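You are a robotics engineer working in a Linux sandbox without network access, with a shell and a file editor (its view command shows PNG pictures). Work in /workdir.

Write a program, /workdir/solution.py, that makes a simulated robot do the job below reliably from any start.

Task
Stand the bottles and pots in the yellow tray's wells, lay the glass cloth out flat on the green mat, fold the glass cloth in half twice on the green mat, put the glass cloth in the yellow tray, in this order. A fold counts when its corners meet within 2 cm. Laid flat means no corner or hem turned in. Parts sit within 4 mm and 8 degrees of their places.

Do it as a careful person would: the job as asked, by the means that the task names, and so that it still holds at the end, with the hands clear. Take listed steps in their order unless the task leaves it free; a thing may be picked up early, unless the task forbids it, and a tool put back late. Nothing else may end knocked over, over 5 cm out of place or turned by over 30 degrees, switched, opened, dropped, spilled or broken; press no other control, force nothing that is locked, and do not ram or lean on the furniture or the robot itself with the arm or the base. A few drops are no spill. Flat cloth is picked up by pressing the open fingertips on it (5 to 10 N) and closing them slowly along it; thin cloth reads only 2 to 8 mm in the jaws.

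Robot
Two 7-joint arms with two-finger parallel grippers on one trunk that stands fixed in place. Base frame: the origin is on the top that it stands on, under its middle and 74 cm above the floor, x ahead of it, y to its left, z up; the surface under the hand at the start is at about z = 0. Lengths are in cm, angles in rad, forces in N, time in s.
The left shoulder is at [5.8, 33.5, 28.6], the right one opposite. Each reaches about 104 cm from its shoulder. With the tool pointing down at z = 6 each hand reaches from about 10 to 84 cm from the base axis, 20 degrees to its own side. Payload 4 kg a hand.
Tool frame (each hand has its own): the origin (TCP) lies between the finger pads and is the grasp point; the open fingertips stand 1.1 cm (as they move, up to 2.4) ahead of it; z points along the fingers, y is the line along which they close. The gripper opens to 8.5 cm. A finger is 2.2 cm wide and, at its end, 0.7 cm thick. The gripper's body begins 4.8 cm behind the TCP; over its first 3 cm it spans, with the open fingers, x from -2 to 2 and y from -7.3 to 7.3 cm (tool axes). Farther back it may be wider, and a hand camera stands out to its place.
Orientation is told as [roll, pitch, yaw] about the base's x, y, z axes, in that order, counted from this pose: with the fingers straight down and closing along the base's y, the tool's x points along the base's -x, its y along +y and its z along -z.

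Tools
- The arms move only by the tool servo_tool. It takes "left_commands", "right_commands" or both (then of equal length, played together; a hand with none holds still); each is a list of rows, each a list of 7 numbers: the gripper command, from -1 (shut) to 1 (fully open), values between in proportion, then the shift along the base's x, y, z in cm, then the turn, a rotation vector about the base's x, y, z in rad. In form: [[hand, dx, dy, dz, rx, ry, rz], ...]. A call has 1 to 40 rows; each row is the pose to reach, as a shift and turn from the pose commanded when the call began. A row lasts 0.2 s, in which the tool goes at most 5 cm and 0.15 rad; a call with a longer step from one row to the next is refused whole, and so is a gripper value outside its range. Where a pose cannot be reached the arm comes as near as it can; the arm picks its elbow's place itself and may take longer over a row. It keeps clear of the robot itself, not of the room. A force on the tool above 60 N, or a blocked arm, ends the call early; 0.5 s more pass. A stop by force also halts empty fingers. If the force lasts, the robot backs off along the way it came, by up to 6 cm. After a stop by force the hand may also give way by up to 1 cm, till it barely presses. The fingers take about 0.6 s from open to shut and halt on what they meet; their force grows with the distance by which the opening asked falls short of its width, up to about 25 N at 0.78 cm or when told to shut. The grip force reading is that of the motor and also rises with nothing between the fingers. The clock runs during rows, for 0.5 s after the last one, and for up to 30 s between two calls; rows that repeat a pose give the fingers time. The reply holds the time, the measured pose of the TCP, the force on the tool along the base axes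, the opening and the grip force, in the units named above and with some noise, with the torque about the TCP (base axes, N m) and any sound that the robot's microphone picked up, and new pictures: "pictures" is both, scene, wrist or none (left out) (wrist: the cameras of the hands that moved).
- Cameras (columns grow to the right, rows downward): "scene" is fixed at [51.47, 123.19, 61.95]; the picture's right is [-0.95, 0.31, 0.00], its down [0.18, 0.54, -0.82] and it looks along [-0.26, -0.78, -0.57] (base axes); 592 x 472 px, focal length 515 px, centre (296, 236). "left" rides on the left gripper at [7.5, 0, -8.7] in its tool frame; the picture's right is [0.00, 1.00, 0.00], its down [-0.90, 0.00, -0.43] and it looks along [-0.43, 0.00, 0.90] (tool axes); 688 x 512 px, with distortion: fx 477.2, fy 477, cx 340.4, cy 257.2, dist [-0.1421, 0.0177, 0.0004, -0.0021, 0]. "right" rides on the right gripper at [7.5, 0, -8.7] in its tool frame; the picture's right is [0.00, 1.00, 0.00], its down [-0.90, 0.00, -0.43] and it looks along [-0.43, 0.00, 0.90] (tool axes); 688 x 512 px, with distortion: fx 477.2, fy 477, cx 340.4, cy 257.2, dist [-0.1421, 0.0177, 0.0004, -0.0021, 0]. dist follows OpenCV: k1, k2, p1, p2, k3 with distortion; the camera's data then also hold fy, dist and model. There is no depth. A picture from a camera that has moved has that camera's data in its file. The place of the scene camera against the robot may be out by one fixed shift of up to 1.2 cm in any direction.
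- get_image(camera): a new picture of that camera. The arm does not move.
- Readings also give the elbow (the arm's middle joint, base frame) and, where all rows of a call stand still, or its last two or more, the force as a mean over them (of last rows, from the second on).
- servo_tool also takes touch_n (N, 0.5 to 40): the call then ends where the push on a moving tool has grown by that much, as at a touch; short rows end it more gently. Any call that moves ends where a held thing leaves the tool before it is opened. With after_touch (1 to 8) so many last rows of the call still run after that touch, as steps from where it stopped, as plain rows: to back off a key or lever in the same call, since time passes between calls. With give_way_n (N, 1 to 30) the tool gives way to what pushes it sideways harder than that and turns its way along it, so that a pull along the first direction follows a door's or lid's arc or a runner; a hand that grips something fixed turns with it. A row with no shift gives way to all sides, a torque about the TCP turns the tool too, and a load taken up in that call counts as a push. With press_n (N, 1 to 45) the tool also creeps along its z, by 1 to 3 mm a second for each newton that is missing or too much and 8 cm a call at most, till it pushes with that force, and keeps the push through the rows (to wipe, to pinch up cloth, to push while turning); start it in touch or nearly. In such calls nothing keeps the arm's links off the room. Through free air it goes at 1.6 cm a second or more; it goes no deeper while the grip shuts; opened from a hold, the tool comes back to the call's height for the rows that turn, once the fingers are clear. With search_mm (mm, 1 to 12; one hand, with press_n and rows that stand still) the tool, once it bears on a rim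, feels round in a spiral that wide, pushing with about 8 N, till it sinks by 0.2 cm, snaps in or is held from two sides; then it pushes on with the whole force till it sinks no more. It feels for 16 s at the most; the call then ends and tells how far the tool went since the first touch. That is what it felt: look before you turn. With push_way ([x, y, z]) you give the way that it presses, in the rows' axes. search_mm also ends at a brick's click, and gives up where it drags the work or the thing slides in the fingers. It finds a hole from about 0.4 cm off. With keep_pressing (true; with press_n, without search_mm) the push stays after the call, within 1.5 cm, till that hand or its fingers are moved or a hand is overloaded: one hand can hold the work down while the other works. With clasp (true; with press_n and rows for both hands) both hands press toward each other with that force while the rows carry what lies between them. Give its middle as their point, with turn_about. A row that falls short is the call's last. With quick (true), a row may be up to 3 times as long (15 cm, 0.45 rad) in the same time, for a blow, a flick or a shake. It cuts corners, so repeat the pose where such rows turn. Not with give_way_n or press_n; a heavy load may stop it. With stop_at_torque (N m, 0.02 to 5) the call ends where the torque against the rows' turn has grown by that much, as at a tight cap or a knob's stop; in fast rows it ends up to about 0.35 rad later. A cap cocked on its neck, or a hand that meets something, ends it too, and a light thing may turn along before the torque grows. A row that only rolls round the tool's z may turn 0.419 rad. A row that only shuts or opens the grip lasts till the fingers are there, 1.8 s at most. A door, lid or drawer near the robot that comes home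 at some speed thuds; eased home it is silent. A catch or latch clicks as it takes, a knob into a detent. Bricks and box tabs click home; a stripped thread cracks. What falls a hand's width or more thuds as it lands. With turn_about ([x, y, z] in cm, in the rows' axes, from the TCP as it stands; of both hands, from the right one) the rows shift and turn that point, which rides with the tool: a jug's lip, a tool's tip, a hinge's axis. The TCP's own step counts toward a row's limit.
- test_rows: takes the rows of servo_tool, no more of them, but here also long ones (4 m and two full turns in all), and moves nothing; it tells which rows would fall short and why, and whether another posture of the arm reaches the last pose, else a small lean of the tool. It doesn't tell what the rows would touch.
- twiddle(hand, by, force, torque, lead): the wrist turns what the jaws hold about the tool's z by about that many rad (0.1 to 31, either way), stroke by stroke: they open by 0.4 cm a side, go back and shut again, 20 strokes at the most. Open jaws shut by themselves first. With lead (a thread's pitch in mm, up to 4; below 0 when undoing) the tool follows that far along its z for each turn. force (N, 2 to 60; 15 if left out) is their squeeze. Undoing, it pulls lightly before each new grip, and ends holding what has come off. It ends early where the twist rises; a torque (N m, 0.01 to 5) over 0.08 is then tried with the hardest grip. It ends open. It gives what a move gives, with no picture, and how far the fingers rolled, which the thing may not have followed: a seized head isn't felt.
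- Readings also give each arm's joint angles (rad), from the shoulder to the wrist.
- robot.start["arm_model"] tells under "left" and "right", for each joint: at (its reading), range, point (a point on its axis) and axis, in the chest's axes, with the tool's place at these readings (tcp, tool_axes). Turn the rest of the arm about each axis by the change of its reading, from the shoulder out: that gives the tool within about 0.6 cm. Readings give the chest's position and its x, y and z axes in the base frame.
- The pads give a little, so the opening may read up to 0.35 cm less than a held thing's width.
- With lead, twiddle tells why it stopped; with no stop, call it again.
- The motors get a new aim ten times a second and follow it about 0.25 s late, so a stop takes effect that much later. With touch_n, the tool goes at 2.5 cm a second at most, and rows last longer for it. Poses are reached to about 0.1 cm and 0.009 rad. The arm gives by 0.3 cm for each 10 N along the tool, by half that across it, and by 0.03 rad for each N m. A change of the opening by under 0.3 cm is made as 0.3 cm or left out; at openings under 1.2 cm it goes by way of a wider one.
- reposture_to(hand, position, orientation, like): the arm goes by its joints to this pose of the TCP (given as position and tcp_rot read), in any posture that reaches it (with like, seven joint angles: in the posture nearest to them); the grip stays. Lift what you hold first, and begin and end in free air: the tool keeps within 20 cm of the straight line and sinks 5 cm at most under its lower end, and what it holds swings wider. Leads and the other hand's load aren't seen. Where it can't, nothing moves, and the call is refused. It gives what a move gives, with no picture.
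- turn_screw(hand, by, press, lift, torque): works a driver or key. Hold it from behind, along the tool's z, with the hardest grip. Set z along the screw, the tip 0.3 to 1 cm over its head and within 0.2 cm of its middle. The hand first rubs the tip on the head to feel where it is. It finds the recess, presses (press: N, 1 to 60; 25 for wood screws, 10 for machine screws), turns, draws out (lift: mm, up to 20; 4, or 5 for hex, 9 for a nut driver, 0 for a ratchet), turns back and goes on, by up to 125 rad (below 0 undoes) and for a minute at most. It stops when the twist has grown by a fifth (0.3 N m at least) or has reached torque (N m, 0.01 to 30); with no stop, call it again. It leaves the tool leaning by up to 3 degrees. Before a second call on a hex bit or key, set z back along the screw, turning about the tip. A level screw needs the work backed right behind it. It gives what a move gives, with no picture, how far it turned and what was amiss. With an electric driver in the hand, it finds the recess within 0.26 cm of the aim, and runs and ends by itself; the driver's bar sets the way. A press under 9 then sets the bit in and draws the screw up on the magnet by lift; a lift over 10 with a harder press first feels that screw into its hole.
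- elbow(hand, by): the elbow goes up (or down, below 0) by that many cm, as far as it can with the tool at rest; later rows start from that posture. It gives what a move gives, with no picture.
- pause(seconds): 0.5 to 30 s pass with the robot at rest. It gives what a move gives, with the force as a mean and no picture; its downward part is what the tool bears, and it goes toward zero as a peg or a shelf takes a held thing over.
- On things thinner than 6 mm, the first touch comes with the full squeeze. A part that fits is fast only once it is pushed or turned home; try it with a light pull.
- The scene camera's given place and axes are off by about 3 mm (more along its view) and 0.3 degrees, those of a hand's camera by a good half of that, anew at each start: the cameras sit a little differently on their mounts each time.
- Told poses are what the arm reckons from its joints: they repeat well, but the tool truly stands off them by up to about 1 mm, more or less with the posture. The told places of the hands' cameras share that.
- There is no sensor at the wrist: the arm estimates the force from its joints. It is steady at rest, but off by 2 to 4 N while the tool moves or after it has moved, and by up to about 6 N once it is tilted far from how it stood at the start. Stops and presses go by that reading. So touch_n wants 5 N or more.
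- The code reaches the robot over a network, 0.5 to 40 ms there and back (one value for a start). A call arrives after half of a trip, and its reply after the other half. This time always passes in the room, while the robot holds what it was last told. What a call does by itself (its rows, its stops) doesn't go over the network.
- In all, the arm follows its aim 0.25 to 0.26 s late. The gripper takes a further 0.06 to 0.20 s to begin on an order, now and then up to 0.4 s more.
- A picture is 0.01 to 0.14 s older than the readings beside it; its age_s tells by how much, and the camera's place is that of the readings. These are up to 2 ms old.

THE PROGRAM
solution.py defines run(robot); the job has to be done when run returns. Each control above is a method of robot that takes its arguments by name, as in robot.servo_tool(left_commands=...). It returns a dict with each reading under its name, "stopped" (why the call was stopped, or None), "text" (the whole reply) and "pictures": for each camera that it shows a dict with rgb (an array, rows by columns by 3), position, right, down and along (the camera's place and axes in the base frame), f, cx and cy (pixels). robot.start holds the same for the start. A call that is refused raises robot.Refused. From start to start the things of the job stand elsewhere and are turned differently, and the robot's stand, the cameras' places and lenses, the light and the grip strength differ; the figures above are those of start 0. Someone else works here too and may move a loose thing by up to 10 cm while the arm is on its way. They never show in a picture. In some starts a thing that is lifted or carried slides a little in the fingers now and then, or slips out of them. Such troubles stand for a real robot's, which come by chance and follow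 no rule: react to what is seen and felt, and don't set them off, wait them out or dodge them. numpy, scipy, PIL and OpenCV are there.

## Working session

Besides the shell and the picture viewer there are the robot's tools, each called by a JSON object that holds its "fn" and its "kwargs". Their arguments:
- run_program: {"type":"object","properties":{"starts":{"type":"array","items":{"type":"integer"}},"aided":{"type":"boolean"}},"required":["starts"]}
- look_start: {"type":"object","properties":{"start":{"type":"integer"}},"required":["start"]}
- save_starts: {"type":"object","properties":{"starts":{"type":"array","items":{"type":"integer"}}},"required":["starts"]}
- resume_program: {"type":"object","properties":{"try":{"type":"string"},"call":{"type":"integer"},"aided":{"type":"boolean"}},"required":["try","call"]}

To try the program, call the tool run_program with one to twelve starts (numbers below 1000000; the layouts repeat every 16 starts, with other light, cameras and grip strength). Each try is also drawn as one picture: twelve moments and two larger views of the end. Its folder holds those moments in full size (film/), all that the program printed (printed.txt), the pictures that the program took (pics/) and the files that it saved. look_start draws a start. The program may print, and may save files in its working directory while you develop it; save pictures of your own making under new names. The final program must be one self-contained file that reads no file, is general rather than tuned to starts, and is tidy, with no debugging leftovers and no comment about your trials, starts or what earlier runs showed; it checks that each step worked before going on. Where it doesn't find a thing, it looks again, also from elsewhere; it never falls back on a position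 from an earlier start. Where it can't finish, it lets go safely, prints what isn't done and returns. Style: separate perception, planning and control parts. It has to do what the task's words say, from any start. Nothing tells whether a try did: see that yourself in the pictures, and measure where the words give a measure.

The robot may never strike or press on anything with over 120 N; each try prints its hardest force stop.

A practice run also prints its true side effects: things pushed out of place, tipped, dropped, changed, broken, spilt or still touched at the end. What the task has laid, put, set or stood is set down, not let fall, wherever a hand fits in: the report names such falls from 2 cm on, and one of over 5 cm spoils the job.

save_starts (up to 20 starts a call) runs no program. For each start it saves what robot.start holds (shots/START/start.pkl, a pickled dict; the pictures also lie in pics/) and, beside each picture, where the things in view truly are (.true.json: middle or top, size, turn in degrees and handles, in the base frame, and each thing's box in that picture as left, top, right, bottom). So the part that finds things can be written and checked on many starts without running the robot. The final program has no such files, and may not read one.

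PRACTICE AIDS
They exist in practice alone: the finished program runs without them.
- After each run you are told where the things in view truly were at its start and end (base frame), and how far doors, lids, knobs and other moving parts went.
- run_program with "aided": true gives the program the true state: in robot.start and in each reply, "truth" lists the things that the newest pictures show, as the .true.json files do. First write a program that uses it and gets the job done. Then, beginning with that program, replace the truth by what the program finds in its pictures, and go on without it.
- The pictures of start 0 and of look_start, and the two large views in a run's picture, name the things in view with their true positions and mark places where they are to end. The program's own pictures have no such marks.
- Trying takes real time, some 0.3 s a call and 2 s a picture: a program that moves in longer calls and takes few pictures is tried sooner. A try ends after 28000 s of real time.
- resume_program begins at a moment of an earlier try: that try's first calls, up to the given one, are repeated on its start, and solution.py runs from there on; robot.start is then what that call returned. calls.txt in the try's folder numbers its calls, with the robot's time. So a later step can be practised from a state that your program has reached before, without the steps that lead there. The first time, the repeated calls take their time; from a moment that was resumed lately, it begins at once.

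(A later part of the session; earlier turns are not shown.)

```bash
cd /workdir; wc -l src/*; cat src/10_head.py src/20_geometry.py
```

```text
   71 src/10_head.py
  114 src/20_geometry.py
  319 src/30_perception.py
  107 src/35_cloth_perception.py
  308 src/40_planning.py
  326 src/50_cloth_planning.py
  154 src/60_control.py
  262 src/70_job_containers.py
  191 src/80_job_cloth.py
   32 src/90_run.py
 1884 total
"""Packs the hull repair kit.

The bottles and pots go into the yellow tray's wells; the glass cloth is spread on the green mat,
folded in half twice and laid in the tray.

Parts: the kit's measures, geometry, perception, planning, control, and the job that joins them.
Lengths are in cm, angles in rad, places in the robot's base frame. A pose is (position, axes).
"""
from collections import namedtuple
from dataclasses import dataclass
from itertools import product

import cv2
import numpy as np
from scipy.ndimage import gaussian_filter1d
from scipy.optimize import least_squares
from scipy.spatial.distance import cdist
from scipy.spatial.transform import Rotation

# ======================================================================================
# The kit and the hands
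# ======================================================================================

HANDS = ('left', 'right')
OPEN = 8.5
FINGER_HALF_WIDTH = 1.1
FINGER_END = 0.7
CAMERA_MOUNT = np.array([7.5, 0.0, -8.7])
CAMERA_PITCH = np.arctan2(0.43, 0.903)

MAT_SIDE = 41.6
MAT_TOP = 0.3
CLOTH_SIDE = 31.2

# The instruction board leans back behind the mat.
BOARD_WIDTH, BOARD_HEIGHT, BOARD_SLOPE = 42.0, 26.5, 0.94

# The tray's own x runs from its wells toward its recess.
TRAY_SIZE = np.array([28.8, 21.6])
TRAY_TOP = 2.4
TRAY_FLOOR = 0.4
RECESS_AT = np.array([3.6, 0.0])
RECESS_SIDE = 19.6


@dataclass(frozen=True)
class Container:
    name: str
    radius: float        # of the body
    shoulder: float      # height at which the body ends
    cap_radius: float
    height: float
    grip_height: float   # where the pads take it
    grip_width: float
    hue: tuple           # log(red / green) and log(blue / green) of the body, less those of white
    well_at: tuple       # in the tray's own frame
    well_radius: float


CONTAINERS = (
    Container('resin bottle', 2.1, 6.0, 1.3, 8.2, 4.4, 4.2, (0.74, -1.13), (-10.8, -7.9), 2.25),
    Container('hardener bottle', 1.3, 4.8, 0.9, 6.5, 3.6, 2.6, (1.38, -0.32), (-10.8, -3.0), 1.45),
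    Container('pigment pot', 1.6, 3.1, 1.7, 4.1, 3.6, 3.4, (0.52, 0.8), (-10.8, 1.5), 1.75),
    Container('gel coat pot', 2.5, 3.6, 2.6, 4.7, 3.9, 5.2, (-0.45, 0.68), (-10.8, 7.3), 2.65),
)


class Trouble(Exception):
    """A step did not work out; the caller looks again and tries anew."""


# ======================================================================================
# Geometry
# ======================================================================================

X, Y, UP = np.eye(3)
FINGERS_DOWN = np.diag([-1.0, 1.0, -1.0])


def norm(v):
    return np.linalg.norm(v, axis=-1)


def unit(v):
    v = np.asarray(v, float)
    return v / (np.linalg.norm(v) + 1e-12)


def wrap(angle):
    return (angle + np.pi) % (2 * np.pi) - np.pi


def heading(v):
    return np.arctan2(v[1], v[0])


def direction(angle):
    return np.array([np.cos(angle), np.sin(angle)])


def left_of(v):
    return np.array([-v[1], v[0]])


def cross2(a, b):
    return a[..., 0] * b[..., 1] - a[..., 1] * b[..., 0]


def at(xy, z=0.0):
    return np.array([xy[0], xy[1], z], float)


def turn(axis, angle):
    return Rotation.from_rotvec(unit(axis) * angle).as_matrix()


def turn_between(start, end):
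    return Rotation.from_matrix(end @ start.T).as_rotvec()


def nearest_rotation(matrix):
    u, _, vt = np.linalg.svd(matrix)
    return u @ vt


def hand_axes(yaw, lean=0.0):
    """Fingers down, closing across the heading yaw. The camera is on the side opposite to that
    heading; a positive lean swings the fingertips toward the camera's side."""
    return turn(UP, yaw) @ turn(Y, lean) @ FINGERS_DOWN


def fingertip_reach(opening):
    """How far the fingertips stand ahead of the TCP."""
    return 2.4 - 1.3 * (max(opening - 0.9, 0.0) / 7.6) ** 2


def camera_over(xy, height, yaw, slant):
    """The tool's pose from which its camera sees xy in mid picture, slant away from the vertical."""
    axes = hand_axes(yaw, CAMERA_PITCH - slant)
    eye = at(xy - direction(yaw) * height * np.tan(slant), height)
    return eye - axes @ CAMERA_MOUNT, axes


@dataclass
class Frame:
    """A place and a heading on the bench."""
    origin: np.ndarray
    yaw: float

    @property
    def axes(self):
        return np.array([direction(self.yaw), left_of(direction(self.yaw))])

    def to_base(self, local):
        return self.origin + np.asarray(local, float) @ self.axes

    def to_local(self, xy):
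        return (np.asarray(xy, float)[..., :2] - self.origin) @ self.axes.T


def box_distance(local, half):
    """Signed distance from a box with the given half sizes."""
    d = np.abs(local) - half
    return norm(np.maximum(d, 0)) + np.minimum(d.max(-1), 0)


def segment_distance(points, a, b):
    a, b = np.asarray(a, float), np.asarray(b, float)
    t = np.clip((points - a) @ (b - a) / ((b - a) @ (b - a) + 1e-12), 0, 1)
    return norm(points - a - t[..., None] * (b - a))


def fit_line(points):
    """A point on the best line, its direction from first to last point, and the worst misfit."""
    centre = points.mean(0)
    along = np.linalg.svd(points - centre, full_matrices=False)[2][0]
    if along @ (points[-1] - points[0]) < 0:
        along = -along
    return centre, along, np.abs(cross2(points - centre, along)).max()


def lines_meet(p, d, q, e):
    return p + d * cross2(q - p, e) / (cross2(d, e) + 1e-9)
```

```bash
cd /workdir; cat src/40_planning.py
```

```text
# ======================================================================================
# Planning: the arms, the room, and ways through it
# ======================================================================================

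SAFE_HEIGHT = 20.0


def fill_box(low, high, radius):
    """Balls (rows of x, y, z, radius) that fill a box."""
    ticks = [np.linspace(a + radius, b - radius, max(1, int(np.ceil((b - a) / radius)) - 1)) for a, b in zip(low, high)]
    centres = np.stack(np.meshgrid(*ticks), -1).reshape(-1, 3)
    return np.c_[centres, np.full(len(centres), radius)]


def fill_rod(a, b, radius):
    centres = np.linspace(a, b, int(norm(np.subtract(b, a)) / 2.5) + 2)
    return np.c_[centres, np.full(len(centres), radius)]


def placed(balls, pose):
    return np.c_[pose[0] + balls[:, :3] @ pose[1].T, balls[:, 3]]


def gap_between(some, others):
    return (cdist(some[:, :3], others[:, :3]) - some[:, 3:] - others[:, 3]).min()


def finger_balls(opening):
    """The fingers and their links, in the tool frame."""
    inner, tip = opening / 2, fingertip_reach(opening)
    one = np.vstack([fill_box((-1.15, inner - 0.05, tip - 4.0), (1.15, inner + 0.85, tip + 0.05), 0.45),
                     fill_box((-1.0, inner + 0.2, tip - 4.0), (1.0, inner + 1.6, tip - 1.6), 0.7),
                     fill_box((-1.9, inner - 0.2, tip - 6.4), (1.9, inner + 2.8, tip - 3.9), 0.9)])
    return np.vstack([one, one * [1, -1, 1, 1]])


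HAND_BODY = np.vstack([fill_box((-2, -7.3, -9.0), (2, 7.3, -4.8), 1.5),
                       fill_box((3, -2.4, -12.5), (10.2, 2.4, -7.0), 1.5),
                       fill_box((3, -4.8, -20.0), (10.2, 4.8, -14.5), 2.0),
                       fill_box((-7, -2.5, -12.5), (-3, 2.5, -8.0), 1.5),
                       fill_rod((0, 0, -11.5), (0, 0, -31.0), 4.7)])


def hand_balls(pose, opening):
    return placed(np.vstack([finger_balls(opening), HAND_BODY]), pose)


class Arm:
    """The kinematics of one arm."""

    def __init__(self, start, hand):
        model = start['arm_model'][hand]
        chest, origin = np.array(start['chest axes'], float).T, np.array(start['chest position'], float)
        self.low, self.high = np.array(model['range']).T + [[0.03], [-0.03]]
        self.points = np.array(model['point']) @ chest.T + origin
        self.pivots = np.array([unit(a) for a in model['axis']]) @ chest.T
        self.tool = (chest @ model['tcp'] + origin, nearest_rotation(chest @ np.array(model['tool_axes']).T))
        self.tool, self.points, self.pivots = self.forward(-np.array(model['at']))
        self.base = self.points[0, :2]

    def forward(self, joints):
        """The tool's pose, and a point on each joint's axis with that axis."""
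        axes, shift = np.eye(3), np.zeros(3)
        points, pivots = np.zeros((7, 3)), np.zeros((7, 3))
        for i, step in enumerate(Rotation.from_rotvec(self.pivots * np.asarray(joints)[:, None]).as_matrix()):
            points[i], pivots[i] = axes @ self.points[i] + shift, axes @ self.pivots[i]
            axes = axes @ step
            shift = points[i] - axes @ self.points[i]
        return (axes @ self.tool[0] + shift, axes @ self.tool[1]), points, pivots

    def follow(self, pose, joints):
        """The joints near the given ones that reach the pose, or None."""
        joints = np.array(joints, float)
        for _ in range(15):
            (position, axes), points, pivots = self.forward(joints)
            error = np.r_[(pose[0] - position) / 30, turn_between(axes, pose[1])]
            if norm(error) < 2e-3:
                return joints
            jacobian = np.vstack([np.cross(pivots, position - points).T / 30, pivots.T]) * [1, 1, 0.3, 1, 1, 1, 1]
            step = jacobian.T @ np.linalg.solve(jacobian @ jacobian.T + 1e-3 * np.eye(6), error)
            step[2] *= 0.3
            joints = np.clip(joints + step * min(1, 0.4 / np.abs(step).max()), self.low, self.high)
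        return None

    def posture(self, pose):
        """The joints that reach the pose with the elbow at its highest, or None."""
        upper, lower = norm(self.points[3] - self.points[1]), norm(self.points[5] - self.points[3])
        span = pose[0] - pose[1][:, 2] * norm(self.tool[0] - self.points[5]) - at(self.base, self.points[1, 2])
        bend = (span @ span - upper ** 2 - lower ** 2) / (2 * upper * lower)
        if not np.cos(self.high[3]) < bend < 0.97:
            return None
        elbow = np.arccos(bend)
        shoulder = np.arctan2(norm(span[:2]), span[2]) - np.arctan2(lower * np.sin(elbow), upper + lower * bend)
        joints = np.array([heading(span) * np.sign(self.pivots[0, 2]), shoulder, 0, elbow, 0, 0, 0])
        (_, axes), _, pivots = self.forward(joints)
        wrist = nearest_rotation(np.column_stack([np.cross(pivots[5], pivots[4]), pivots[5], pivots[4]]))
        a, b, c = Rotation.from_matrix(wrist.T @ pose[1] @ axes.T @ wrist).as_euler('ZYZ')
        if abs(a) > np.pi / 2:
            a, b, c = wrap(a + np.pi), -b, wrap(c + np.pi)
        joints[4:] = a, b, c * np.sign(pivots[6] @ pivots[4])
        if np.any(joints < self.low) or np.any(joints > self.high):
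            return None
        return self.follow(pose, joints)

    def column_balls(self):
        return fill_rod(at(self.base, 1.0), at(self.base, self.points[1, 2]), 4.9)

    def link_balls(self, joints):
        points = self.forward(joints)[1]
        return np.vstack([fill_rod(points[1], points[3], 5.6), fill_rod(points[3], points[5], 5.2)])

    def balls(self, joints, opening):
        return np.vstack([self.link_balls(joints), hand_balls(self.forward(joints)[0], opening)])


class Room:
    """What is known of the bench and the things on it, as room to keep clear of."""

    def __init__(self, arms):
        self.arms = arms
        self.mat = None
        self.bench_edge = None
        self.board_votes = np.zeros(len(BOARD_PLACES))
        self.tray = None
        self.cloth = None
        self.standing = {}   # container: (x, y, z) of its foot

    def surface(self, xy):
        return MAT_TOP if np.abs(self.mat.to_local(xy)).max() < MAT_SIDE / 2 else 0.0

    def well_foot(self, kind):
        return at(self.tray.to_base(kind.well_at), TRAY_FLOOR)

    def fixed_distance(self, p):
        """Distance from the camera pole between the arms, and from the wall and the instruction
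        board behind the mat."""
        pole = segment_distance(p, (0, 0, 8), (-13, 0, 75)) - 2.2
        foot = np.maximum(segment_distance(p[..., :2], (-0.5, 0), (-10, 0)) - 5.8, p[..., 2] - 11)
        if self.mat is None:
            return np.minimum(pole, foot)
        local, z = self.mat.to_local(p), p[..., 2]
        ahead, aside = np.moveaxis(BOARD_PLACES[np.argmax(self.board_votes)].to_local(local), -1, 0)
        board = np.maximum.reduce([(ahead - 0.5) * np.sin(BOARD_SLOPE) + z * np.cos(BOARD_SLOPE),
                                   np.abs(aside) - BOARD_WIDTH / 2 - 1, z - BOARD_HEIGHT])
        return np.minimum.reduce([pole, foot, board, local[..., 0] + 48.5])

    def on_bench(self, xy):
        free = self.fixed_distance(np.concatenate([xy, np.zeros_like(xy[..., :1])], -1)) > 0
        if self.tray is not None:
            free &= box_distance(self.tray.to_local(xy), TRAY_SIZE / 2) > 0
        return free & (xy[..., 0] < self.bench_edge)

    def cloth_ground(self, xy):
        ahead, aside = np.moveaxis(self.mat.to_local(xy), -1, 0)
        return (xy[..., 0] < self.bench_edge - 0.3) & (ahead > -MAT_SIDE / 2) & (aside < 47) & (norm(xy) > 7)

    def clearance(self, balls, skip=None):
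        p, gaps = balls[:, :3], []
        if self.tray is not None:
            local = self.tray.to_local(p)
            gaps.append(np.maximum(box_distance(np.c_[local, p[:, 2]], np.r_[TRAY_SIZE / 2, TRAY_TOP - 0.6]),
                                   -box_distance(local - RECESS_AT, RECESS_SIDE / 2)))
        for kind, foot in self.standing.items():
            if kind is not skip:
                off = norm(p[:, :2] - foot[:2])
                for radius, top in ((kind.radius, kind.shoulder + 0.4), (kind.cap_radius, kind.height)):
                    gaps.append(box_distance(np.c_[off, p[:, 2] - foot[2]], (radius, top)))
        return float((np.minimum.reduce(gaps + [self.fixed_distance(p)]) - balls[:, 3]).min())

    def hand_clearance(self, pose, opening, skip=None):
        """The gap between a hand and the room, the arms' columns included."""
        balls = hand_balls(pose, opening)
        columns = [(segment_distance(balls[:, :3], at(arm.base), at(arm.base, arm.points[1, 2])) - balls[:, 3]).min() - 6.0
                   for arm in self.arms.values()]
        return min(self.clearance(balls, skip), *columns)

    def swing_is_clear(self, hand, start, end, other_arm):
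        """Whether the straight way between two postures keeps well off everything."""
        for joints in np.linspace(start, end, 3 + int(np.abs(end - start).max() / 0.15))[1:-1]:
            balls = self.arms[hand].balls(joints, OPEN)
            if self.clearance(balls) < 1.5 or (balls[:, 2] - balls[:, 3]).min() < 9 or gap_between(balls, other_arm) < 0:
                return False
        return True

    def postures_along(self, hand, poses, joints):
        """The joints at each pose in turn, or None where the arm cannot follow with its links clear."""
        arm, postures = self.arms[hand], []
        for pose in poses:
            joints = None if joints is None else arm.follow(pose, joints)
            if joints is None or abs(joints[2]) > 1.0 or self.clearance(arm.link_balls(joints)) < 2:
                return None
            postures.append(joints)
        return postures

    def can_follow(self, hand, poses):
        return self.postures_along(hand, poses, self.arms[hand].posture(poses[0])) is not None

    def arms_apart(self, postures, opening):
        return gap_between(*(self.arms[hand].balls(postures[hand], opening) for hand in HANDS))


def between(start, end, step=3.0, step_turn=0.25):
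    """Poses along the straight way from one pose to another, the first left out."""
    spin = turn_between(start[1], end[1])
    count = max(1, int(np.ceil(max(norm(end[0] - start[0]) / step, norm(spin) / step_turn))))
    return [(start[0] + s * (end[0] - start[0]), Rotation.from_rotvec(s * spin).as_matrix() @ start[1])
            for s in np.arange(1, count + 1) / count]


def raised(pose, by):
    return pose[0] + by * UP, pose[1]


def backed(pose, by):
    return pose[0] - by * pose[1][:, 2], pose[1]


def at_safe_height(pose):
    return raised(pose, max(0.0, SAFE_HEIGHT - pose[0][2]))


def wrist_twist(arm, xy, yaw):
    """A hand's yaw, counted from the middle of the wrist's range at that place."""
    return wrap(yaw - heading(xy - arm.base) - np.pi)


# ======================================================================================
# Planning: bottles and pots
# ======================================================================================

Hold = namedtuple('Hold', 'yaw lean')


def holding_pose(kind, foot, hold):
    """The tool's pose when it holds a container that stands at foot."""
    axes = hand_axes(hold.yaw, hold.lean)
    ahead = fingertip_reach(kind.grip_width) - 1.25 + 0.9 * abs(np.sin(hold.lean))
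    return foot + kind.grip_height * UP - ahead * axes[:, 2], axes


def best_hold(room, hand, kind, foot, lean, opening, enough):
    """The roomiest hold with that lean on a container at foot, with its cost, or None."""
    arm, found = room.arms[hand], []
    for yaw in room.tray.yaw + np.arange(24) * np.pi / 12:
        twist, pose = abs(wrist_twist(arm, foot[:2], yaw)), holding_pose(kind, foot, Hold(yaw, lean))
        if twist < 2.5 and arm.posture(pose) is not None:
            gap = min(room.hand_clearance(backed(pose, by), opening, kind) for by in (0, 2, 5, 11))
            if gap > 0.13 * enough:
                found.append((2 * max(0, enough - gap) + 0.3 * twist, Hold(yaw, lean)))
    for cost, hold in sorted(found):
        pose = holding_pose(kind, foot, hold)
        over = backed(pose, 11)
        if room.can_follow(hand, between(at_safe_height(over), over) + between(over, raised(pose, -0.5))):
            return cost, hold
    return None


def plan_put(room, hand, kind, goal, lean):
    return best_hold(room, hand, kind, goal, lean, kind.grip_width + 1.2, 0.8)


def plan_holds(room, hand, kind, foot, goal):
    """How to take a container, and how to hold it at its goal: (take, put, opening) or None."""
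    plans = []
    for lean in (0.0, -0.25, 0.25, -0.45, 0.45, -0.6, -0.8):
        put = plan_put(room, hand, kind, goal, lean)
        for spare in (3.0, 1.6):
            opening = min(OPEN, kind.grip_width + spare)
            take = put and best_hold(room, hand, kind, foot, lean, opening, 2.0)
            if take and plan_carry(room, hand, kind, foot, take[1], goal + 4 * UP, put[1]):
                plans.append((take[0] + put[0] + 4 * abs(lean) + 0.3 * (3 - spare), take[1], put[1], opening))
                if take[0] < 0.8:
                    break
        if plans and min(plans)[0] < 1.3 + 4 * abs(lean):
            break
    return min(plans)[1:] if plans else None


def plan_carry(room, hand, kind, start, take, end, put):
    """Poses that take an upright container round the arm's column from start to end (its foot),
    no higher than the things on the way ask for."""
    arm = room.arms[hand]
    (near, far), angles = [norm(p[:2] - arm.base) for p in (start, end)], [heading(p[:2] - arm.base) for p in (start, end)]
    twists = wrist_twist(arm, start[:2], take.yaw), wrist_twist(arm, end[:2], put.yaw)
    count = int(max(abs(angles[1] - angles[0]) * 35 + abs(far - near), 14 * abs(twists[1] - twists[0])) / 2.5) + 3
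    for bulge in (0, 6, 12, 20):
        spots, holds, heights = [], [], []
        for s in np.linspace(0, 1, count):
            angle = angles[0] + s * (angles[1] - angles[0])
            spots.append(arm.base + direction(angle) * (near + s * (far - near) + bulge * np.sin(np.pi * s) ** 0.7))
            holds.append(Hold(angle + np.pi + twists[0] + s * (twists[1] - twists[0]), take.lean))
            for z in np.arange(1.5, 16):
                foot = at(spots[-1], z)
                load = np.c_[np.linspace(foot, foot + kind.height * UP, 4) + kind.radius * UP, np.full(4, kind.radius)]
                load[0] = (*(foot + 0.6 * kind.radius * UP), 1.2 * kind.radius)
                over_cloth = room.cloth is not None and z < 7.5 and room.cloth.distance(spots[-1]) < 3 + kind.radius
                if not over_cloth and room.clearance(load, kind) > 0.4 and \
                        room.hand_clearance(holding_pose(kind, foot, holds[-1]), kind.grip_width, kind) > 1.0:
                    break
            heights.append(z)
        heights = [max(h - 1.5 * max(0, abs(i - k) - 1) for k, h in enumerate(heights)) for i in range(count)]
        heights[-1] = max(heights[-1], end[2])
        poses = [holding_pose(kind, at(xy, z), hold) for xy, z, hold in zip(spots, heights, holds)]
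        if room.can_follow(hand, poses):
            return poses
    return None
```

```bash
cd /workdir; cat src/50_cloth_planning.py
```

```text
# ======================================================================================
# Planning: the cloth
# ======================================================================================

RELEASE_OPENING = 2.4
OVER_EDGE = True
SMOOTHING = 2.0   # how far the open fingers stroke outward over a pinched edge
IRONING = 8.0     # how far the fingers open when they stroke over a corner
LEANS = (0.0, -0.25, 0.25, -0.45, 0.45, -0.6, 0.6)

# A place on the cloth's outline, and the direction into the cloth there.
Edge = namedtuple('Edge', 'xy inward is_tip')
# A pinch: the middle of the open jaws, the direction along which they close, their opening, and how
# far the hand goes that way meanwhile. The edge is the one that the pinch is measured from, if any.
Grip = namedtuple('Grip', 'xy closing opening slide edge')
# The way of a frame that rides with the held cloth, as rows of x, y, z and turn. The frame heads to
# the side on which the cloth lies when it is let go.
Course = namedtuple('Course', 'source steps')
# One hand's part in a move: its pinch, how it holds for it, and the poses that follow.
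Part = namedtuple('Part', 'grip hold poses')


def edge_grips(edge, opening=4.4, margin=1.1, slews=(0.0, 0.35, -0.35, 0.75, -0.75)):
    """Pinches that gather the edge against an inner finger that stays where it is, the best first.
    The outer finger starts that margin inside the edge."""
    closings = [direction(heading(edge.inward) + slew) for slew in slews]
    return [Grip(edge.xy + margin * edge.inward + opening / 2 * closing, closing, opening, opening / 2, edge) for closing in closings]


def root_of(grip):
    return grip.xy + grip.slide * grip.closing


def pose_over(spot, axes, opening, floor):
    """The tool's pose with its fingertips at the spot, or so much higher that they clear the floor."""
    overhang = FINGER_HALF_WIDTH * abs(axes[2, 0]) + (opening / 2 + FINGER_END) * abs(axes[2, 1])
    return at(spot, max(spot[2], floor + overhang)) - fingertip_reach(opening) * axes[:, 2], axes


def pinching_pose(room, grip, hold):
    return pose_over(at(grip.xy), hand_axes(hold.yaw, hold.lean), grip.opening, room.surface(grip.xy))


def can_press(room, hand, grip, hold):
    pose = pinching_pose(room, grip, hold)
    approach = between(at_safe_height(backed(pose, 8)), backed(pose, 8), 6.0) + [backed(pose, 4), pose]
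    return room.arms[hand].posture(raised(pose, -0.7)) is not None and room.can_follow(hand, approach) \
        and min(room.hand_clearance(backed(pose, by), grip.opening) for by in (0, 8)) > 0.2


def pinch_holds(room, hand, grips):
    """The workable pinches, each with its cost and the most upright hold for it."""
    for rank, grip in enumerate(grips):
        for yaw in heading(grip.closing) + np.array([1, -1]) * np.pi / 2:
            if abs(wrist_twist(room.arms[hand], grip.xy, yaw)) < 2.85:
                lean = next((lean for lean in LEANS if can_press(room, hand, grip, Hold(yaw, lean))), None)
                if lean is not None:
                    yield 2 * abs(lean) + 0.3 * rank, grip, Hold(yaw, lean)


def make_course(source, keys):
    keys = np.array(keys, float)
    legs = [np.linspace(a, b, 2 + int(max(norm(b[:3] - a[:3]) / 4, abs(b[3] - a[3]) / 0.2)))[1:] for a, b in zip(keys, keys[1:])]
    return Course(source, np.vstack([keys[:1]] + legs))


def fingertip_track(course, grip):
    """Where the shut fingertips go (x, y, z) for the pinched cloth to follow a course."""
    held = course.source.to_local(root_of(grip))
    return np.array([at(Frame(step[:2], course.source.yaw + step[3]).to_base(held), step[2]) for step in course.steps])


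def suited_tilt(arm, spot):
    """The tilt of the fingers, as a level vector, with which an arm best reaches a spot."""
    reach = spot[:2] - arm.base
    return unit(reach) * np.clip((np.hypot(norm(reach), spot[2] + 4) - 42) / 55, -0.6, 0.6)


def final_tilts(room, hand, grip, hold, course):
    """The tilts that a hand may end with, and their costs. An edge is let go with both fingertips on
    the bench; a crease best from fingers that point at the cloth, so that it lies down flat."""
    end, turned = fingertip_track(course, grip)[-1], course.steps[-1, 3]
    if grip.edge is None:
        body = direction(course.source.yaw + turned)
        tilts = [(0.5 - parting + 0.5 * abs(aside), parting * body + aside * left_of(body))
                 for parting in (0.5, 0.25, 0.0) for aside in (0.0, 0.3, -0.3)]
        return sorted(tilts, key=lambda tilt: tilt[0])
    closing = direction(heading(grip.closing) + turned)
    smoothed = grip._replace(xy=end[:2] - (grip.slide + SMOOTHING * (end[2] < 1)) * closing)
    lean = next((lean for lean in LEANS if can_press(room, hand, smoothed, Hold(hold.yaw + turned, lean))), None)
    return [] if lean is None else [(abs(lean), -lean * direction(hold.yaw + turned))]


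def carrying_poses(arm, grip, hold, course, final_tilt):
    """Poses along a course. The hand turns with the cloth, and tilts the way that suits its reach."""
    gone = np.r_[0, np.cumsum(norm(np.diff(course.steps[:, :3], axis=0)))]
    poses = []
    for spot, turned, way in zip(fingertip_track(course, grip), course.steps[:, 3], gone):
        tilt = -hold.lean * direction(hold.yaw + turned)
        tilt += (suited_tilt(arm, spot) - tilt) * min(1.0, way / 15)
        tilt += (final_tilt - tilt) * max(0.0, 1 - (gone[-1] - way) / 13)
        axes = turn(at(-left_of(tilt)), norm(tilt)) @ hand_axes(hold.yaw + turned)
        poses.append(pose_over(spot, axes, 0.0 if grip.edge else RELEASE_OPENING, course.steps[-1, 2]))
    return poses[1:]


def hand_ways(room, hand, grips, course):
    """A hand's first few workable parts along a course, each with its cost and its postures."""
    arm, found = room.arms[hand], []
    for cost, grip, hold in pinch_holds(room, hand, grips):
        start = arm.posture(pinching_pose(room, grip, hold))
        for extra, tilt in final_tilts(room, hand, grip, hold, course) if start is not None else ():
            poses = carrying_poses(arm, grip, hold, course, tilt)
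            postures = room.postures_along(hand, poses + [backed(poses[-1], 5)], start)
            if postures and all(room.hand_clearance(pose, RELEASE_OPENING) > 0.2 for pose in poses[::-2]):
                found.append((cost + extra, Part(grip, hold, poses), [start] + postures))
                break
        if len(found) == 4:
            break
    return found


def plan_parts(room, grips, course):
    """The cheapest parts for the hands that keep the arms apart: {hand: part} or None."""
    ways = []
    for hand in grips:
        ways.append(hand_ways(room, hand, grips[hand], course))
        if not ways[-1]:
            return None
    for choice in sorted(product(*ways), key=lambda choice: sum(way[0] for way in choice)):
        if len(choice) == 1 or all(room.arms_apart(dict(zip(grips, postures)), 4.0) > 0.5
                                   for postures in list(zip(*(way[2] for way in choice)))[::2]):
            return {hand: way[1] for hand, way in zip(grips, choice)}
    return None


# A way to take the cloth up: the possible pinches for one hand or two, a frame that heads from
# there into the cloth, and the length that will hang from the fingers.
Pickup = namedtuple('Pickup', 'name grips source drop')


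def trailed_descent(room, goal, drop):
    """The hanging hem touches down gently and trails, so that it cannot tuck under. As with all
    descents, each step is the way still to go and the height."""
    return [(drop + 9, drop + 3), (drop + 8, drop + 1.5), (drop, drop - 1.5), (drop - 4, drop - 4.5), (3, 3.5)]


def descent_over_bench_edge(room, goal, drop):
    """The cloth is let down in front of the bench and drawn in over its edge, which strokes it flat."""
    edge, low = room.bench_edge - goal.origin[0], max(5.5, drop - 12)
    return [(edge + 4, drop + 4), (edge + 4, low), (edge - 2, low - 0.5), (4, 4)]


def descent_over_mat_edge(room, goal, drop):
    """The hem trails on the bench, till the mat's edge catches a corner that has run ahead."""
    return [(drop + 14, drop + 4), (drop + 13, drop + 1), (drop + 6, drop - 0.5), (drop, drop - 1.5), (drop - 4, drop - 4.5), (3, 3)]


def descent_over_rim(room, goal, drop):
    """The hem touches down before the tray, and is drawn in over its rim."""
    return [(drop + 5, drop + 5.5), (drop + 4, drop + 1.5), (drop, drop - 1), (drop - 4, drop - 4), (3, 4)]


def lay_course(room, pickup, goal, descent):
    """Lifts the cloth till it hangs free, and draws it down so that the pickup's frame ends at the goal."""
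    source, drop = pickup.source, pickup.drop
    swing, ahead, steps = wrap(goal.yaw - source.yaw), direction(goal.yaw), descent(room, goal, drop)
    peeled, hung, high = source.origin + 0.3 * drop * unit(room.cloth.centre - source.origin), goal.origin + steps[0][0] * ahead, steps[0][1]
    lift = [(*peeled, 0.7 * drop, 0.1 * swing), (*(0.7 * peeled + 0.3 * hung), high, 0.3 * swing)]
    if pickup.name == 'crease':
        lift, landing = [(*source.origin, high, 0)], [(0, MAT_TOP + 0.6)]
    elif pickup.name == 'packet':
        landing = [(0, TRAY_FLOOR + 0.7)]
    else:
        landing = [(0, 2.4), (SMOOTHING - 0.5, MAT_TOP + 0.4)]
    return make_course(source, [(*source.origin, 0, 0), (*source.origin, 3, 0)] + lift
                       + [(*(goal.origin + way * ahead), z, swing) for way, z in steps + landing])


def plan_lay(room, pickup, goals, descent):
    """The easiest way to lay the cloth at one of the goals: ({hand: part}, goal) or None."""
    options = []
    for hands, (rank, goal) in product((HANDS, HANDS[::-1]), enumerate(goals)):
        course = lay_course(room, pickup, goal, descent)
        tracks = {hand: fingertip_track(course, grips[0]) for hand, grips in zip(hands, pickup.grips)}
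        reach = np.array([norm(track[:, :2] - room.arms[hand].base) for hand, track in tracks.items()])
        crossed = len(tracks) == 2 and (tracks['left'] - tracks['right'])[:, 1].min() < -8
        if reach.max() < 83 and np.all(reach > 12 + 0.3 * course.steps[:, 2]) and not crossed:
            options.append((abs(course.steps[-1, 3]) + np.abs(reach - 45).max() / 15 + 0.3 * rank, hands, course, goal))
    for _, hands, course, goal in sorted(options, key=lambda option: option[0])[:6]:
        parts = plan_parts(room, dict(zip(hands, pickup.grips)), course)
        if parts:
            return parts, goal
    return None


# --- Spreading -------------------------------------------------------------------------

def flat_places(room):
    """Places for the middle of the cloth's back hem on the mat, clear of the left arm's column."""
    base, play = room.arms['left'].base, (MAT_SIDE - CLOTH_SIDE) / 2 - 0.5
    x = np.clip(room.mat.origin[0] + MAT_SIDE / 2 - CLOTH_SIDE - 0.5, base[0] + 5.5, base[0] + 8.5)
    y = np.clip((base[1] + room.mat.origin[1]) / 2 + 1, room.mat.origin[1] - play, room.mat.origin[1] + play)
    return [Frame(np.array([x + ahead, y + aside]), 0.0) for ahead, aside in ((0, 0), (0, -1.5), (0, 1.5), (1.5, 0), (1.5, -2), (1.5, 2))]


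def work_places(room, length, width):
    """Where a cloth of that size can be drawn out on the free bench, within reach of both hands."""
    x, y = room.bench_edge - 17, room.mat.origin[1]
    places = [Frame(np.array([x, y + aside]), np.pi / 2) for aside in (-46, -38)] \
        + [Frame(np.array([x, y + aside + length]), -np.pi / 2) for aside in (-40, -32)]
    if length < CLOTH_SIDE + 4:
        y += max(width, CLOTH_SIDE) / 2 - 47
        places = [Frame(np.array([max(x + 12 - length, 12), y]), 0.0), Frame(np.array([x + 15, y]), np.pi)] + places
    return places


def tip_edge(tip):
    return Edge(tip.xy, tip.inward, True)


def hem_pickups(cloth):
    """Two places on one straight hem that begins at a corner, the widest pair first."""
    found = []
    for tip in cloth.corners:
        for along, length in tip.hems:
            inward = left_of(along) * np.sign(left_of(along) @ tip.inward)
            far = [other for other in cloth.tips if abs(norm(other.xy - tip.xy) - CLOTH_SIDE + 0.5) < 2.0
                   and unit(other.xy - tip.xy) @ along > 0.97 and abs(other.angle - np.pi / 2) < 0.45]
            if far and length > 8:
                second, worth = tip_edge(far[0]), CLOTH_SIDE + 3 * far[0].square + 0.05 * length
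            elif length > 13:
                worth = min(length, CLOTH_SIDE) - 2
                second = Edge(cloth.nearest(tip.xy + worth * along), unit(inward - 0.6 * along), False)
            else:
                continue
            along = unit(second.xy - tip.xy)
            source = Frame(tip.xy + CLOTH_SIDE / 2 * along, heading(left_of(along) * np.sign(left_of(along) @ inward)))
            drop = np.hypot(CLOTH_SIDE, CLOTH_SIDE - min(worth, CLOTH_SIDE)) - 2.5
            grips = edge_grips(tip_edge(tip)), edge_grips(second)
            found.append((worth, Pickup('hem' if worth > 22 else 'part of a hem', grips, source, drop)))
    return [pickup for _, pickup in sorted(found, key=lambda item: -item[0])]


def far_pickups(cloth):
    """The two ends of a cloth that is drawn out long, one of them taken a little to the side so
    that the corners which hang between them do not come to cover each other."""
    found = []
    for near, far in product(cloth.tips, repeat=2):
        if norm(far.xy - near.xy) > 0.85 * CLOTH_SIDE:
            for along, length in far.hems:
                inward = left_of(along) * np.sign(left_of(along) @ far.inward)
                second = Edge(cloth.nearest(far.xy + np.clip(length - 1.5, 3, 7) * along), inward, False)
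                across = left_of(unit(second.xy - near.xy))
                source = Frame((near.xy + second.xy) / 2, heading(across * np.sign(across @ inward)))
                worth = norm(far.xy - near.xy) + 3 * near.square + min(length, 9)
                found.append((worth, Pickup('ends', (edge_grips(tip_edge(near)), edge_grips(second)), source, 0.85 * CLOTH_SIDE)))
    return [pickup for _, pickup in sorted(found, key=lambda item: -item[0])]


def tip_pickups(cloth):
    """Single tips, the likeliest corners first."""
    tips = sorted(cloth.tips, key=lambda tip: abs(tip.angle - 1.5) - 2 * tip.square - 0.1 * norm(tip.xy - cloth.centre))
    return [Pickup('tip', (edge_grips(tip_edge(tip)),), Frame(tip.xy, heading(tip.inward)), np.sqrt(2) * CLOTH_SIDE - 4)
            for tip in tips]


def plan_spreading(room, pickups):
    """A lay from the first pickup that allows one; a whole hem goes on the mat if it can."""
    options = [(pickup, flat_places(room), descent_over_bench_edge if OVER_EDGE else trailed_descent) for pickup in pickups if pickup.name == pickups[0].name == 'hem']
    options += [(pickup, work_places(room, pickup.drop, norm(pickup.grips[0][0].xy - pickup.grips[-1][0].xy)), trailed_descent)
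                for pickup in pickups]
    return next(filter(None, (plan_lay(room, *option) for option in options)), None)


def plan_ironing(room, cloth, corner):
    """A stroke from inside out over a bunched corner, with the inner finger holding the cloth down."""
    inward = unit(cloth.centre - corner)
    edge = Edge(cloth.nearest(corner), inward, False)
    grips = [Grip(corner + 6.0 * inward, direction(heading(inward) + slew), 1.3, 0.0, edge) for slew in (0.0, 0.3, -0.3)]
    options = [(*option, hand) for hand in HANDS for option in pinch_holds(room, hand, grips)]
    for _, grip, hold, hand in sorted(options, key=lambda option: option[0]):
        if can_press(room, hand, grip._replace(xy=grip.xy - (IRONING - grip.opening) / 2 * grip.closing, opening=IRONING), hold):
            return {hand: Part(grip, hold, [])}
    return None


# --- Folding and stowing -----------------------------------------------------------------

def crease_pickup(middle, across, opening, offsets):
    """Pinches on the line that halves the cloth. Lifted there, its halves hang side by side."""
    grips = [[Grip(middle + offset * left_of(across), across, opening, 0.0, None)] for offset in offsets]
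    return Pickup('crease', grips, Frame(middle, heading(across)), (CLOTH_SIDE - opening) / 2)


def plan_first_fold(room, shape):
    """Both hands lift the line across the cloth's middle, and draw it in from the bench's front."""
    pickup = crease_pickup(shape.frame.origin, shape.frame.axes[0], 4.0, np.array([-1, 1]) * (CLOTH_SIDE / 2 - 2.2))
    x, y = room.mat.origin[0] + MAT_SIDE / 2 - pickup.drop - 1.8, flat_places(room)[0].origin[1]
    goals = [Frame(np.array([x, y + aside]), 0.0) for aside in (0, 2, 4) if y + aside < room.mat.origin[1] + 4.5]
    return plan_lay(room, pickup, goals, descent_over_bench_edge)


def plan_second_fold(room, shape, crease):
    """One hand lifts the strip's middle in a ridge that is tall enough to take in both layers, and
    draws it onto the mat from the right."""
    along = shape.frame.axes[np.argmax(shape.size)]
    across = -along * np.sign(along[1])
    pickup = crease_pickup(shape.frame.origin, across, 5.8, [-0.7 * np.sign(left_of(across) @ crease)])
    x, y = room.mat.origin + [MAT_SIDE / 2 - 10, pickup.drop + 5 - MAT_SIDE / 2]
    return plan_lay(room, pickup, [Frame(np.array([x, y + way]), -np.pi / 2) for way in (0, 3)], descent_over_mat_edge)


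def plan_stow(room, shape, crease):
    """One finger holds the folded cloth down while the other, from outside, turns its last crease up
    against it. Held so by its faces, the cloth is drawn down in the tray's recess."""
    inward = min([*shape.frame.axes, *-shape.frame.axes], key=lambda side: side @ crease)
    half = np.abs(shape.frame.axes @ inward) @ shape.size / 2
    grip, = edge_grips(Edge(shape.frame.origin - half * inward, inward, False), 5.8, -0.8, [0.0])
    depth = (root_of(grip) - shape.frame.origin) @ inward
    pickup = Pickup('packet', ([grip],), Frame(root_of(grip), heading(inward)), half - depth)
    yaws = room.tray.yaw + np.array([-1, 1, 0]) * np.pi / 2
    goals = [Frame(room.tray.to_base(RECESS_AT) + (depth + 0.4) * direction(yaw), yaw) for yaw in yaws]
    return plan_lay(room, pickup, goals, descent_over_rim)
```

```bash
cd /workdir; cat src/80_job_cloth.py src/90_run.py
```

```text
# ======================================================================================
# The job: the cloth
# ======================================================================================

FOLDED_SIZES = ((CLOTH_SIDE, CLOTH_SIDE), (CLOTH_SIDE / 2, CLOTH_SIDE), (CLOTH_SIDE / 2, CLOTH_SIDE / 2))


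def shifted(pose, by):
    return pose[0] + at(by), pose[1]


class Folder:
    """Spreads, folds and stows the cloth."""

    def __init__(self, scout):
        self.scout, self.rig, self.room = scout, scout.rig, scout.room
        self.expected = None
        self.folds = 0        # how many folds the cloth should have by now
        self.creases = {}     # number of a fold: the side to which its crease was laid
        self.best_area, self.stale = 0.0, 0
        self.ironed = []      # the corners that were stroked since the cloth was last laid

    def look_at_cloth(self):
        """The cloth's outline from a view centred on it."""
        room, guess = self.room, self.expected
        self.scout.park('right')
        if guess is None:
            guess = room.cloth.centre if room.cloth else room.mat.to_base((5, -35))
        for spot in [guess] + self.scout.search_spots(guess):
            for _ in range(3):
                view = self.scout.overview(np.minimum(spot - [6, 0], [room.bench_edge - 22, np.inf]), 58, 0.28)
                cloth = find_cloth(view, room.cloth_ground, spot)
                if cloth is None:
                    break
                room.cloth, self.expected = cloth, None
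                if (cloth.sure | (cloth.points[:, 0] > room.bench_edge - 1.2)).mean() > 0.98 or norm(cloth.centre - spot) < 3:
                    return cloth
                spot = cloth.centre
        raise Trouble('the cloth is not to be seen')

    def look_closely(self, hand, grip):
        """How far the hand's own camera shows the pinch's place from where it was planned."""
        cloth = find_cloth(self.rig.look(hand), self.room.cloth_ground, grip.xy, 12.0)
        if cloth is not None and grip.edge is None and cloth.lies_like(self.room.cloth):
            return np.zeros(2)
        xy = cloth and grip.edge and cloth.locate(grip.edge, 2.2)
        if xy is None:
            raise Trouble('the cloth is no longer where it lay')
        return xy - grip.edge.xy

    def reach_for(self, parts):
        """Brings the open fingertips to just over the cloth; gives each hand's shift from its plan."""
        rig = self.rig
        if 'left' not in parts:
            self.scout.park('left')
        down = {hand: pinching_pose(self.room, part.grip, part.hold) for hand, part in parts.items()}
        for hand in sorted(parts):
            rig.travel(hand, at_safe_height(backed(down[hand], 8)), None)
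        rig.move({hand: [backed(pose, 8)] for hand, pose in down.items()}, opening=max(part.grip.opening for part in parts.values()))
        shifts = {hand: self.look_closely(hand, part.grip) for hand, part in parts.items()}
        rig.move({hand: [raised(shifted(pose, shifts[hand]), 3.5)] for hand, pose in down.items()})
        rig.try_move({hand: [raised(shifted(pose, shifts[hand]), 0.5)] for hand, pose in down.items()}, speed=5, touch_n=8)
        return shifts

    def stroke(self, steps, closings, force):
        """Presses the fingertips down and takes them through steps of (opening, shift along the closing)."""
        rig = self.rig
        rig.send({hand: [(backed(shifted(rig.aim[hand], way * closing), min(0, fingertip_reach(opening) - fingertip_reach(steps[0][0]))), opening)
                         for opening, way in steps] for hand, closing in closings.items()}, press_n=force, push_way=[0, 0, -1])

    def pinch(self, parts):
        """Closes the pressed fingertips slowly along the cloth, so that a ridge rises between them.
        Tells whether each hand has it."""
        grip = next(iter(parts.values())).grip
        shares = np.r_[0, 0, np.linspace(0, 1, 1 + int(grip.opening / 0.45)), 1, 1, 1]
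        self.stroke([((1 - s) * grip.opening, s * grip.slide) for s in shares], {hand: part.grip.closing for hand, part in parts.items()}, 8)
        return min(map(self.rig.opening, parts)) > 0.08

    def unpinch(self, parts):
        """Opens the pressed fingertips, which draws the ridge flat again, and strokes an edge outward."""
        grip = next(iter(parts.values())).grip
        closings = {hand: self.rig.aim[hand][1][:2, 1] * np.sign(left_of(direction(part.hold.yaw)) @ part.grip.closing)
                    for hand, part in parts.items()}
        steps = [(s * grip.opening, -s * grip.slide) for s in np.r_[0, 0, np.linspace(0, 1, 1 + int(grip.opening / 0.65))]]
        self.stroke(steps + [(grip.opening, -grip.slide - s * SMOOTHING * (grip.slide > 0 and self.folds == 0)) for s in (0.25, 0.5, 0.75, 1, 1)], closings, 5)

    def iron(self, parts):
        """Strokes one fingertip out over a corner while the other holds the cloth."""
        self.reach_for(parts)
        (hand, part), = parts.items()
        openings = np.linspace(part.grip.opening, IRONING, 11)[[0, 0, *range(11), 10, 10]]
        self.stroke([(opening, (part.grip.opening - opening) / 2) for opening in openings], {hand: part.grip.closing}, 6)
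        self.let_go([hand])

    def follow(self, paths, speed):
        """Moves the hands along their paths, and on to the end if the cloth slips from one of them."""
        rig = self.rig
        for _ in range(3):
            if rig.try_move(paths, speed):
                return
            done = np.argmin(sum(norm(np.array([pose[0] for pose in poses]) - rig.aim[hand][0]) for hand, poses in paths.items()))
            paths = {hand: poses[min(done + 1, len(poses) - 1):] for hand, poses in paths.items()}
        raise Trouble('the hands were held up with the cloth')

    def let_go(self, hands):
        rig = self.rig
        if any(rig.asked[hand] < RELEASE_OPENING for hand in hands):
            rig.fingers(hands, [1.2, RELEASE_OPENING, RELEASE_OPENING])
        rig.try_move({hand: [backed(rig.aim[hand], 5)] for hand in hands}, speed=8)

    def perform(self, plan, speed):
        """Pinches the cloth, takes it along the planned way and lets it go."""
        if plan is None:
            raise Trouble('the hands find no way with the cloth')
        parts, goal = plan
        shifts = self.reach_for(parts)
        try:
            if not self.pinch(parts):
                self.unpinch(parts)
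                raise Trouble('the cloth is not in the fingers')
            pressed = {hand: self.rig.aim[hand] for hand in parts}
            self.rig.try_move({hand: [raised(pose, 2)] for hand, pose in pressed.items()}, speed=5)
            if min(map(self.rig.opening, parts)) < 0.08 or self.rig.state['stopped']:
                self.rig.try_move({hand: [raised(pose, 0.4)] for hand, pose in pressed.items()}, speed=5, touch_n=8)
                self.unpinch(parts)
                raise Trouble('the cloth slid out of the fingers')
            self.expected = goal.to_base((CLOTH_SIDE / 3, 0))
            self.follow({hand: [shifted(pose, shifts[hand]) for pose in part.poses] for hand, part in parts.items()}, speed)
            if all(part.grip.edge for part in parts.values()):
                self.unpinch(parts)
        finally:
            self.let_go(list(parts))

    def spread(self, cloth):
        self.stale = 0 if cloth.area > min(self.best_area + 20, 0.92 * CLOTH_SIDE ** 2) else self.stale + 1
        self.ironed = []
        self.best_area = max(self.best_area, cloth.area)
        pickups = hem_pickups(cloth)[:8] + far_pickups(cloth)[:3] + tip_pickups(cloth)
        if self.stale > 2:
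            self.best_area, self.stale, pickups = 0.0, 0, tip_pickups(cloth)
        elif self.stale > 1:
            pickups = pickups[1:] + pickups[:1]
        self.perform(plan_spreading(self.room, pickups), 14)

    def fold(self, plan):
        self.folds += 1
        if plan is not None:
            self.creases[self.folds] = -direction(plan[1].yaw)
        self.perform(plan, 9)

    def folds_seen(self, shape):
        """How many good folds a shape shows, of those that were made: 0 for the flat cloth, or None."""
        for folds in range(self.folds + 1):
            excess = np.sort(shape.size) - FOLDED_SIZES[folds]
            if excess.min() > -0.7 and excess.max() < 1.3 and shape.misfit < 1.3 + 1.2 * (folds == 0) and shape.blunt.max() < 1.6 + 2.0 * (folds == 0):
                return folds
        return None

    def lies_on_mat(self, shape):
        mat = self.room.mat
        unavoidable = max(0.0, mat.to_local(flat_places(self.room)[0].origin)[0] + CLOTH_SIDE - MAT_SIDE / 2)
        return box_distance(mat.to_local(shape.corners), MAT_SIDE / 2).max() < unavoidable + 2.0

    def advance(self):
        """Looks at the cloth and does the next thing that it needs. Tells whether it lies in the tray."""
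        room, cloth = self.room, self.look_at_cloth()
        shape = cloth.as_rectangle(room.bench_edge)
        folds = self.folds_seen(shape)
        self.folds = folds or 0
        if folds == 2:
            self.scout.find_the_tray()
            room.cloth = cloth
            if box_distance(room.tray.to_local(shape.corners) - RECESS_AT, RECESS_SIDE / 2).max() < 0.3:
                return True
            self.perform(plan_stow(room, shape, self.creases[2]), 9)
        elif folds == 1:
            self.fold(plan_second_fold(room, shape, self.creases[1]))
        elif folds == 0 and self.lies_on_mat(shape):
            bunched = [corner for corner, blunt in zip(shape.corners, shape.blunt)
                       if blunt > 0.75 and sum(norm(corner - done) < 5 for done in self.ironed) < 1 + (blunt > 1.1)]
            parts = next(filter(None, (plan_ironing(room, cloth, corner) for corner in bunched)), None)
            if parts:
                self.ironed.append(next(iter(parts.values())).grip.edge.xy)
                self.iron(parts)
            elif shape.blunt.max() < 1.2 and shape.misfit < 1.2:
                self.fold(plan_first_fold(room, shape))
            else:
                self.spread(cloth)
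        else:
            self.spread(cloth)
        return False


# ======================================================================================
# The job as a whole
# ======================================================================================

def persist(step, recover, tries):
    """Repeats a step till it tells that it is done."""
    for _ in range(tries):
        try:
            if step():
                return True
        except Trouble as trouble:
            print(f'{trouble}; looking again')
            try:
                recover()
            except Trouble as trouble:
                print(trouble)
    return False


def run(robot):
    scout = Scout(Rig(robot))
    packer, folder = Packer(scout), Folder(scout)
    stages = [('finding the mat and the tray', scout.look_round, 4),
              ('standing the bottles and pots in their wells', packer.advance, 24),
              ('spreading, folding and stowing the cloth', folder.advance, 40)]
    for done, (_, step, tries) in enumerate(stages):
        if not persist(step, packer.recover, tries):
            print('not done:', '; '.join(stage[0] for stage in stages[done:]))
            return
    print('done')
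```

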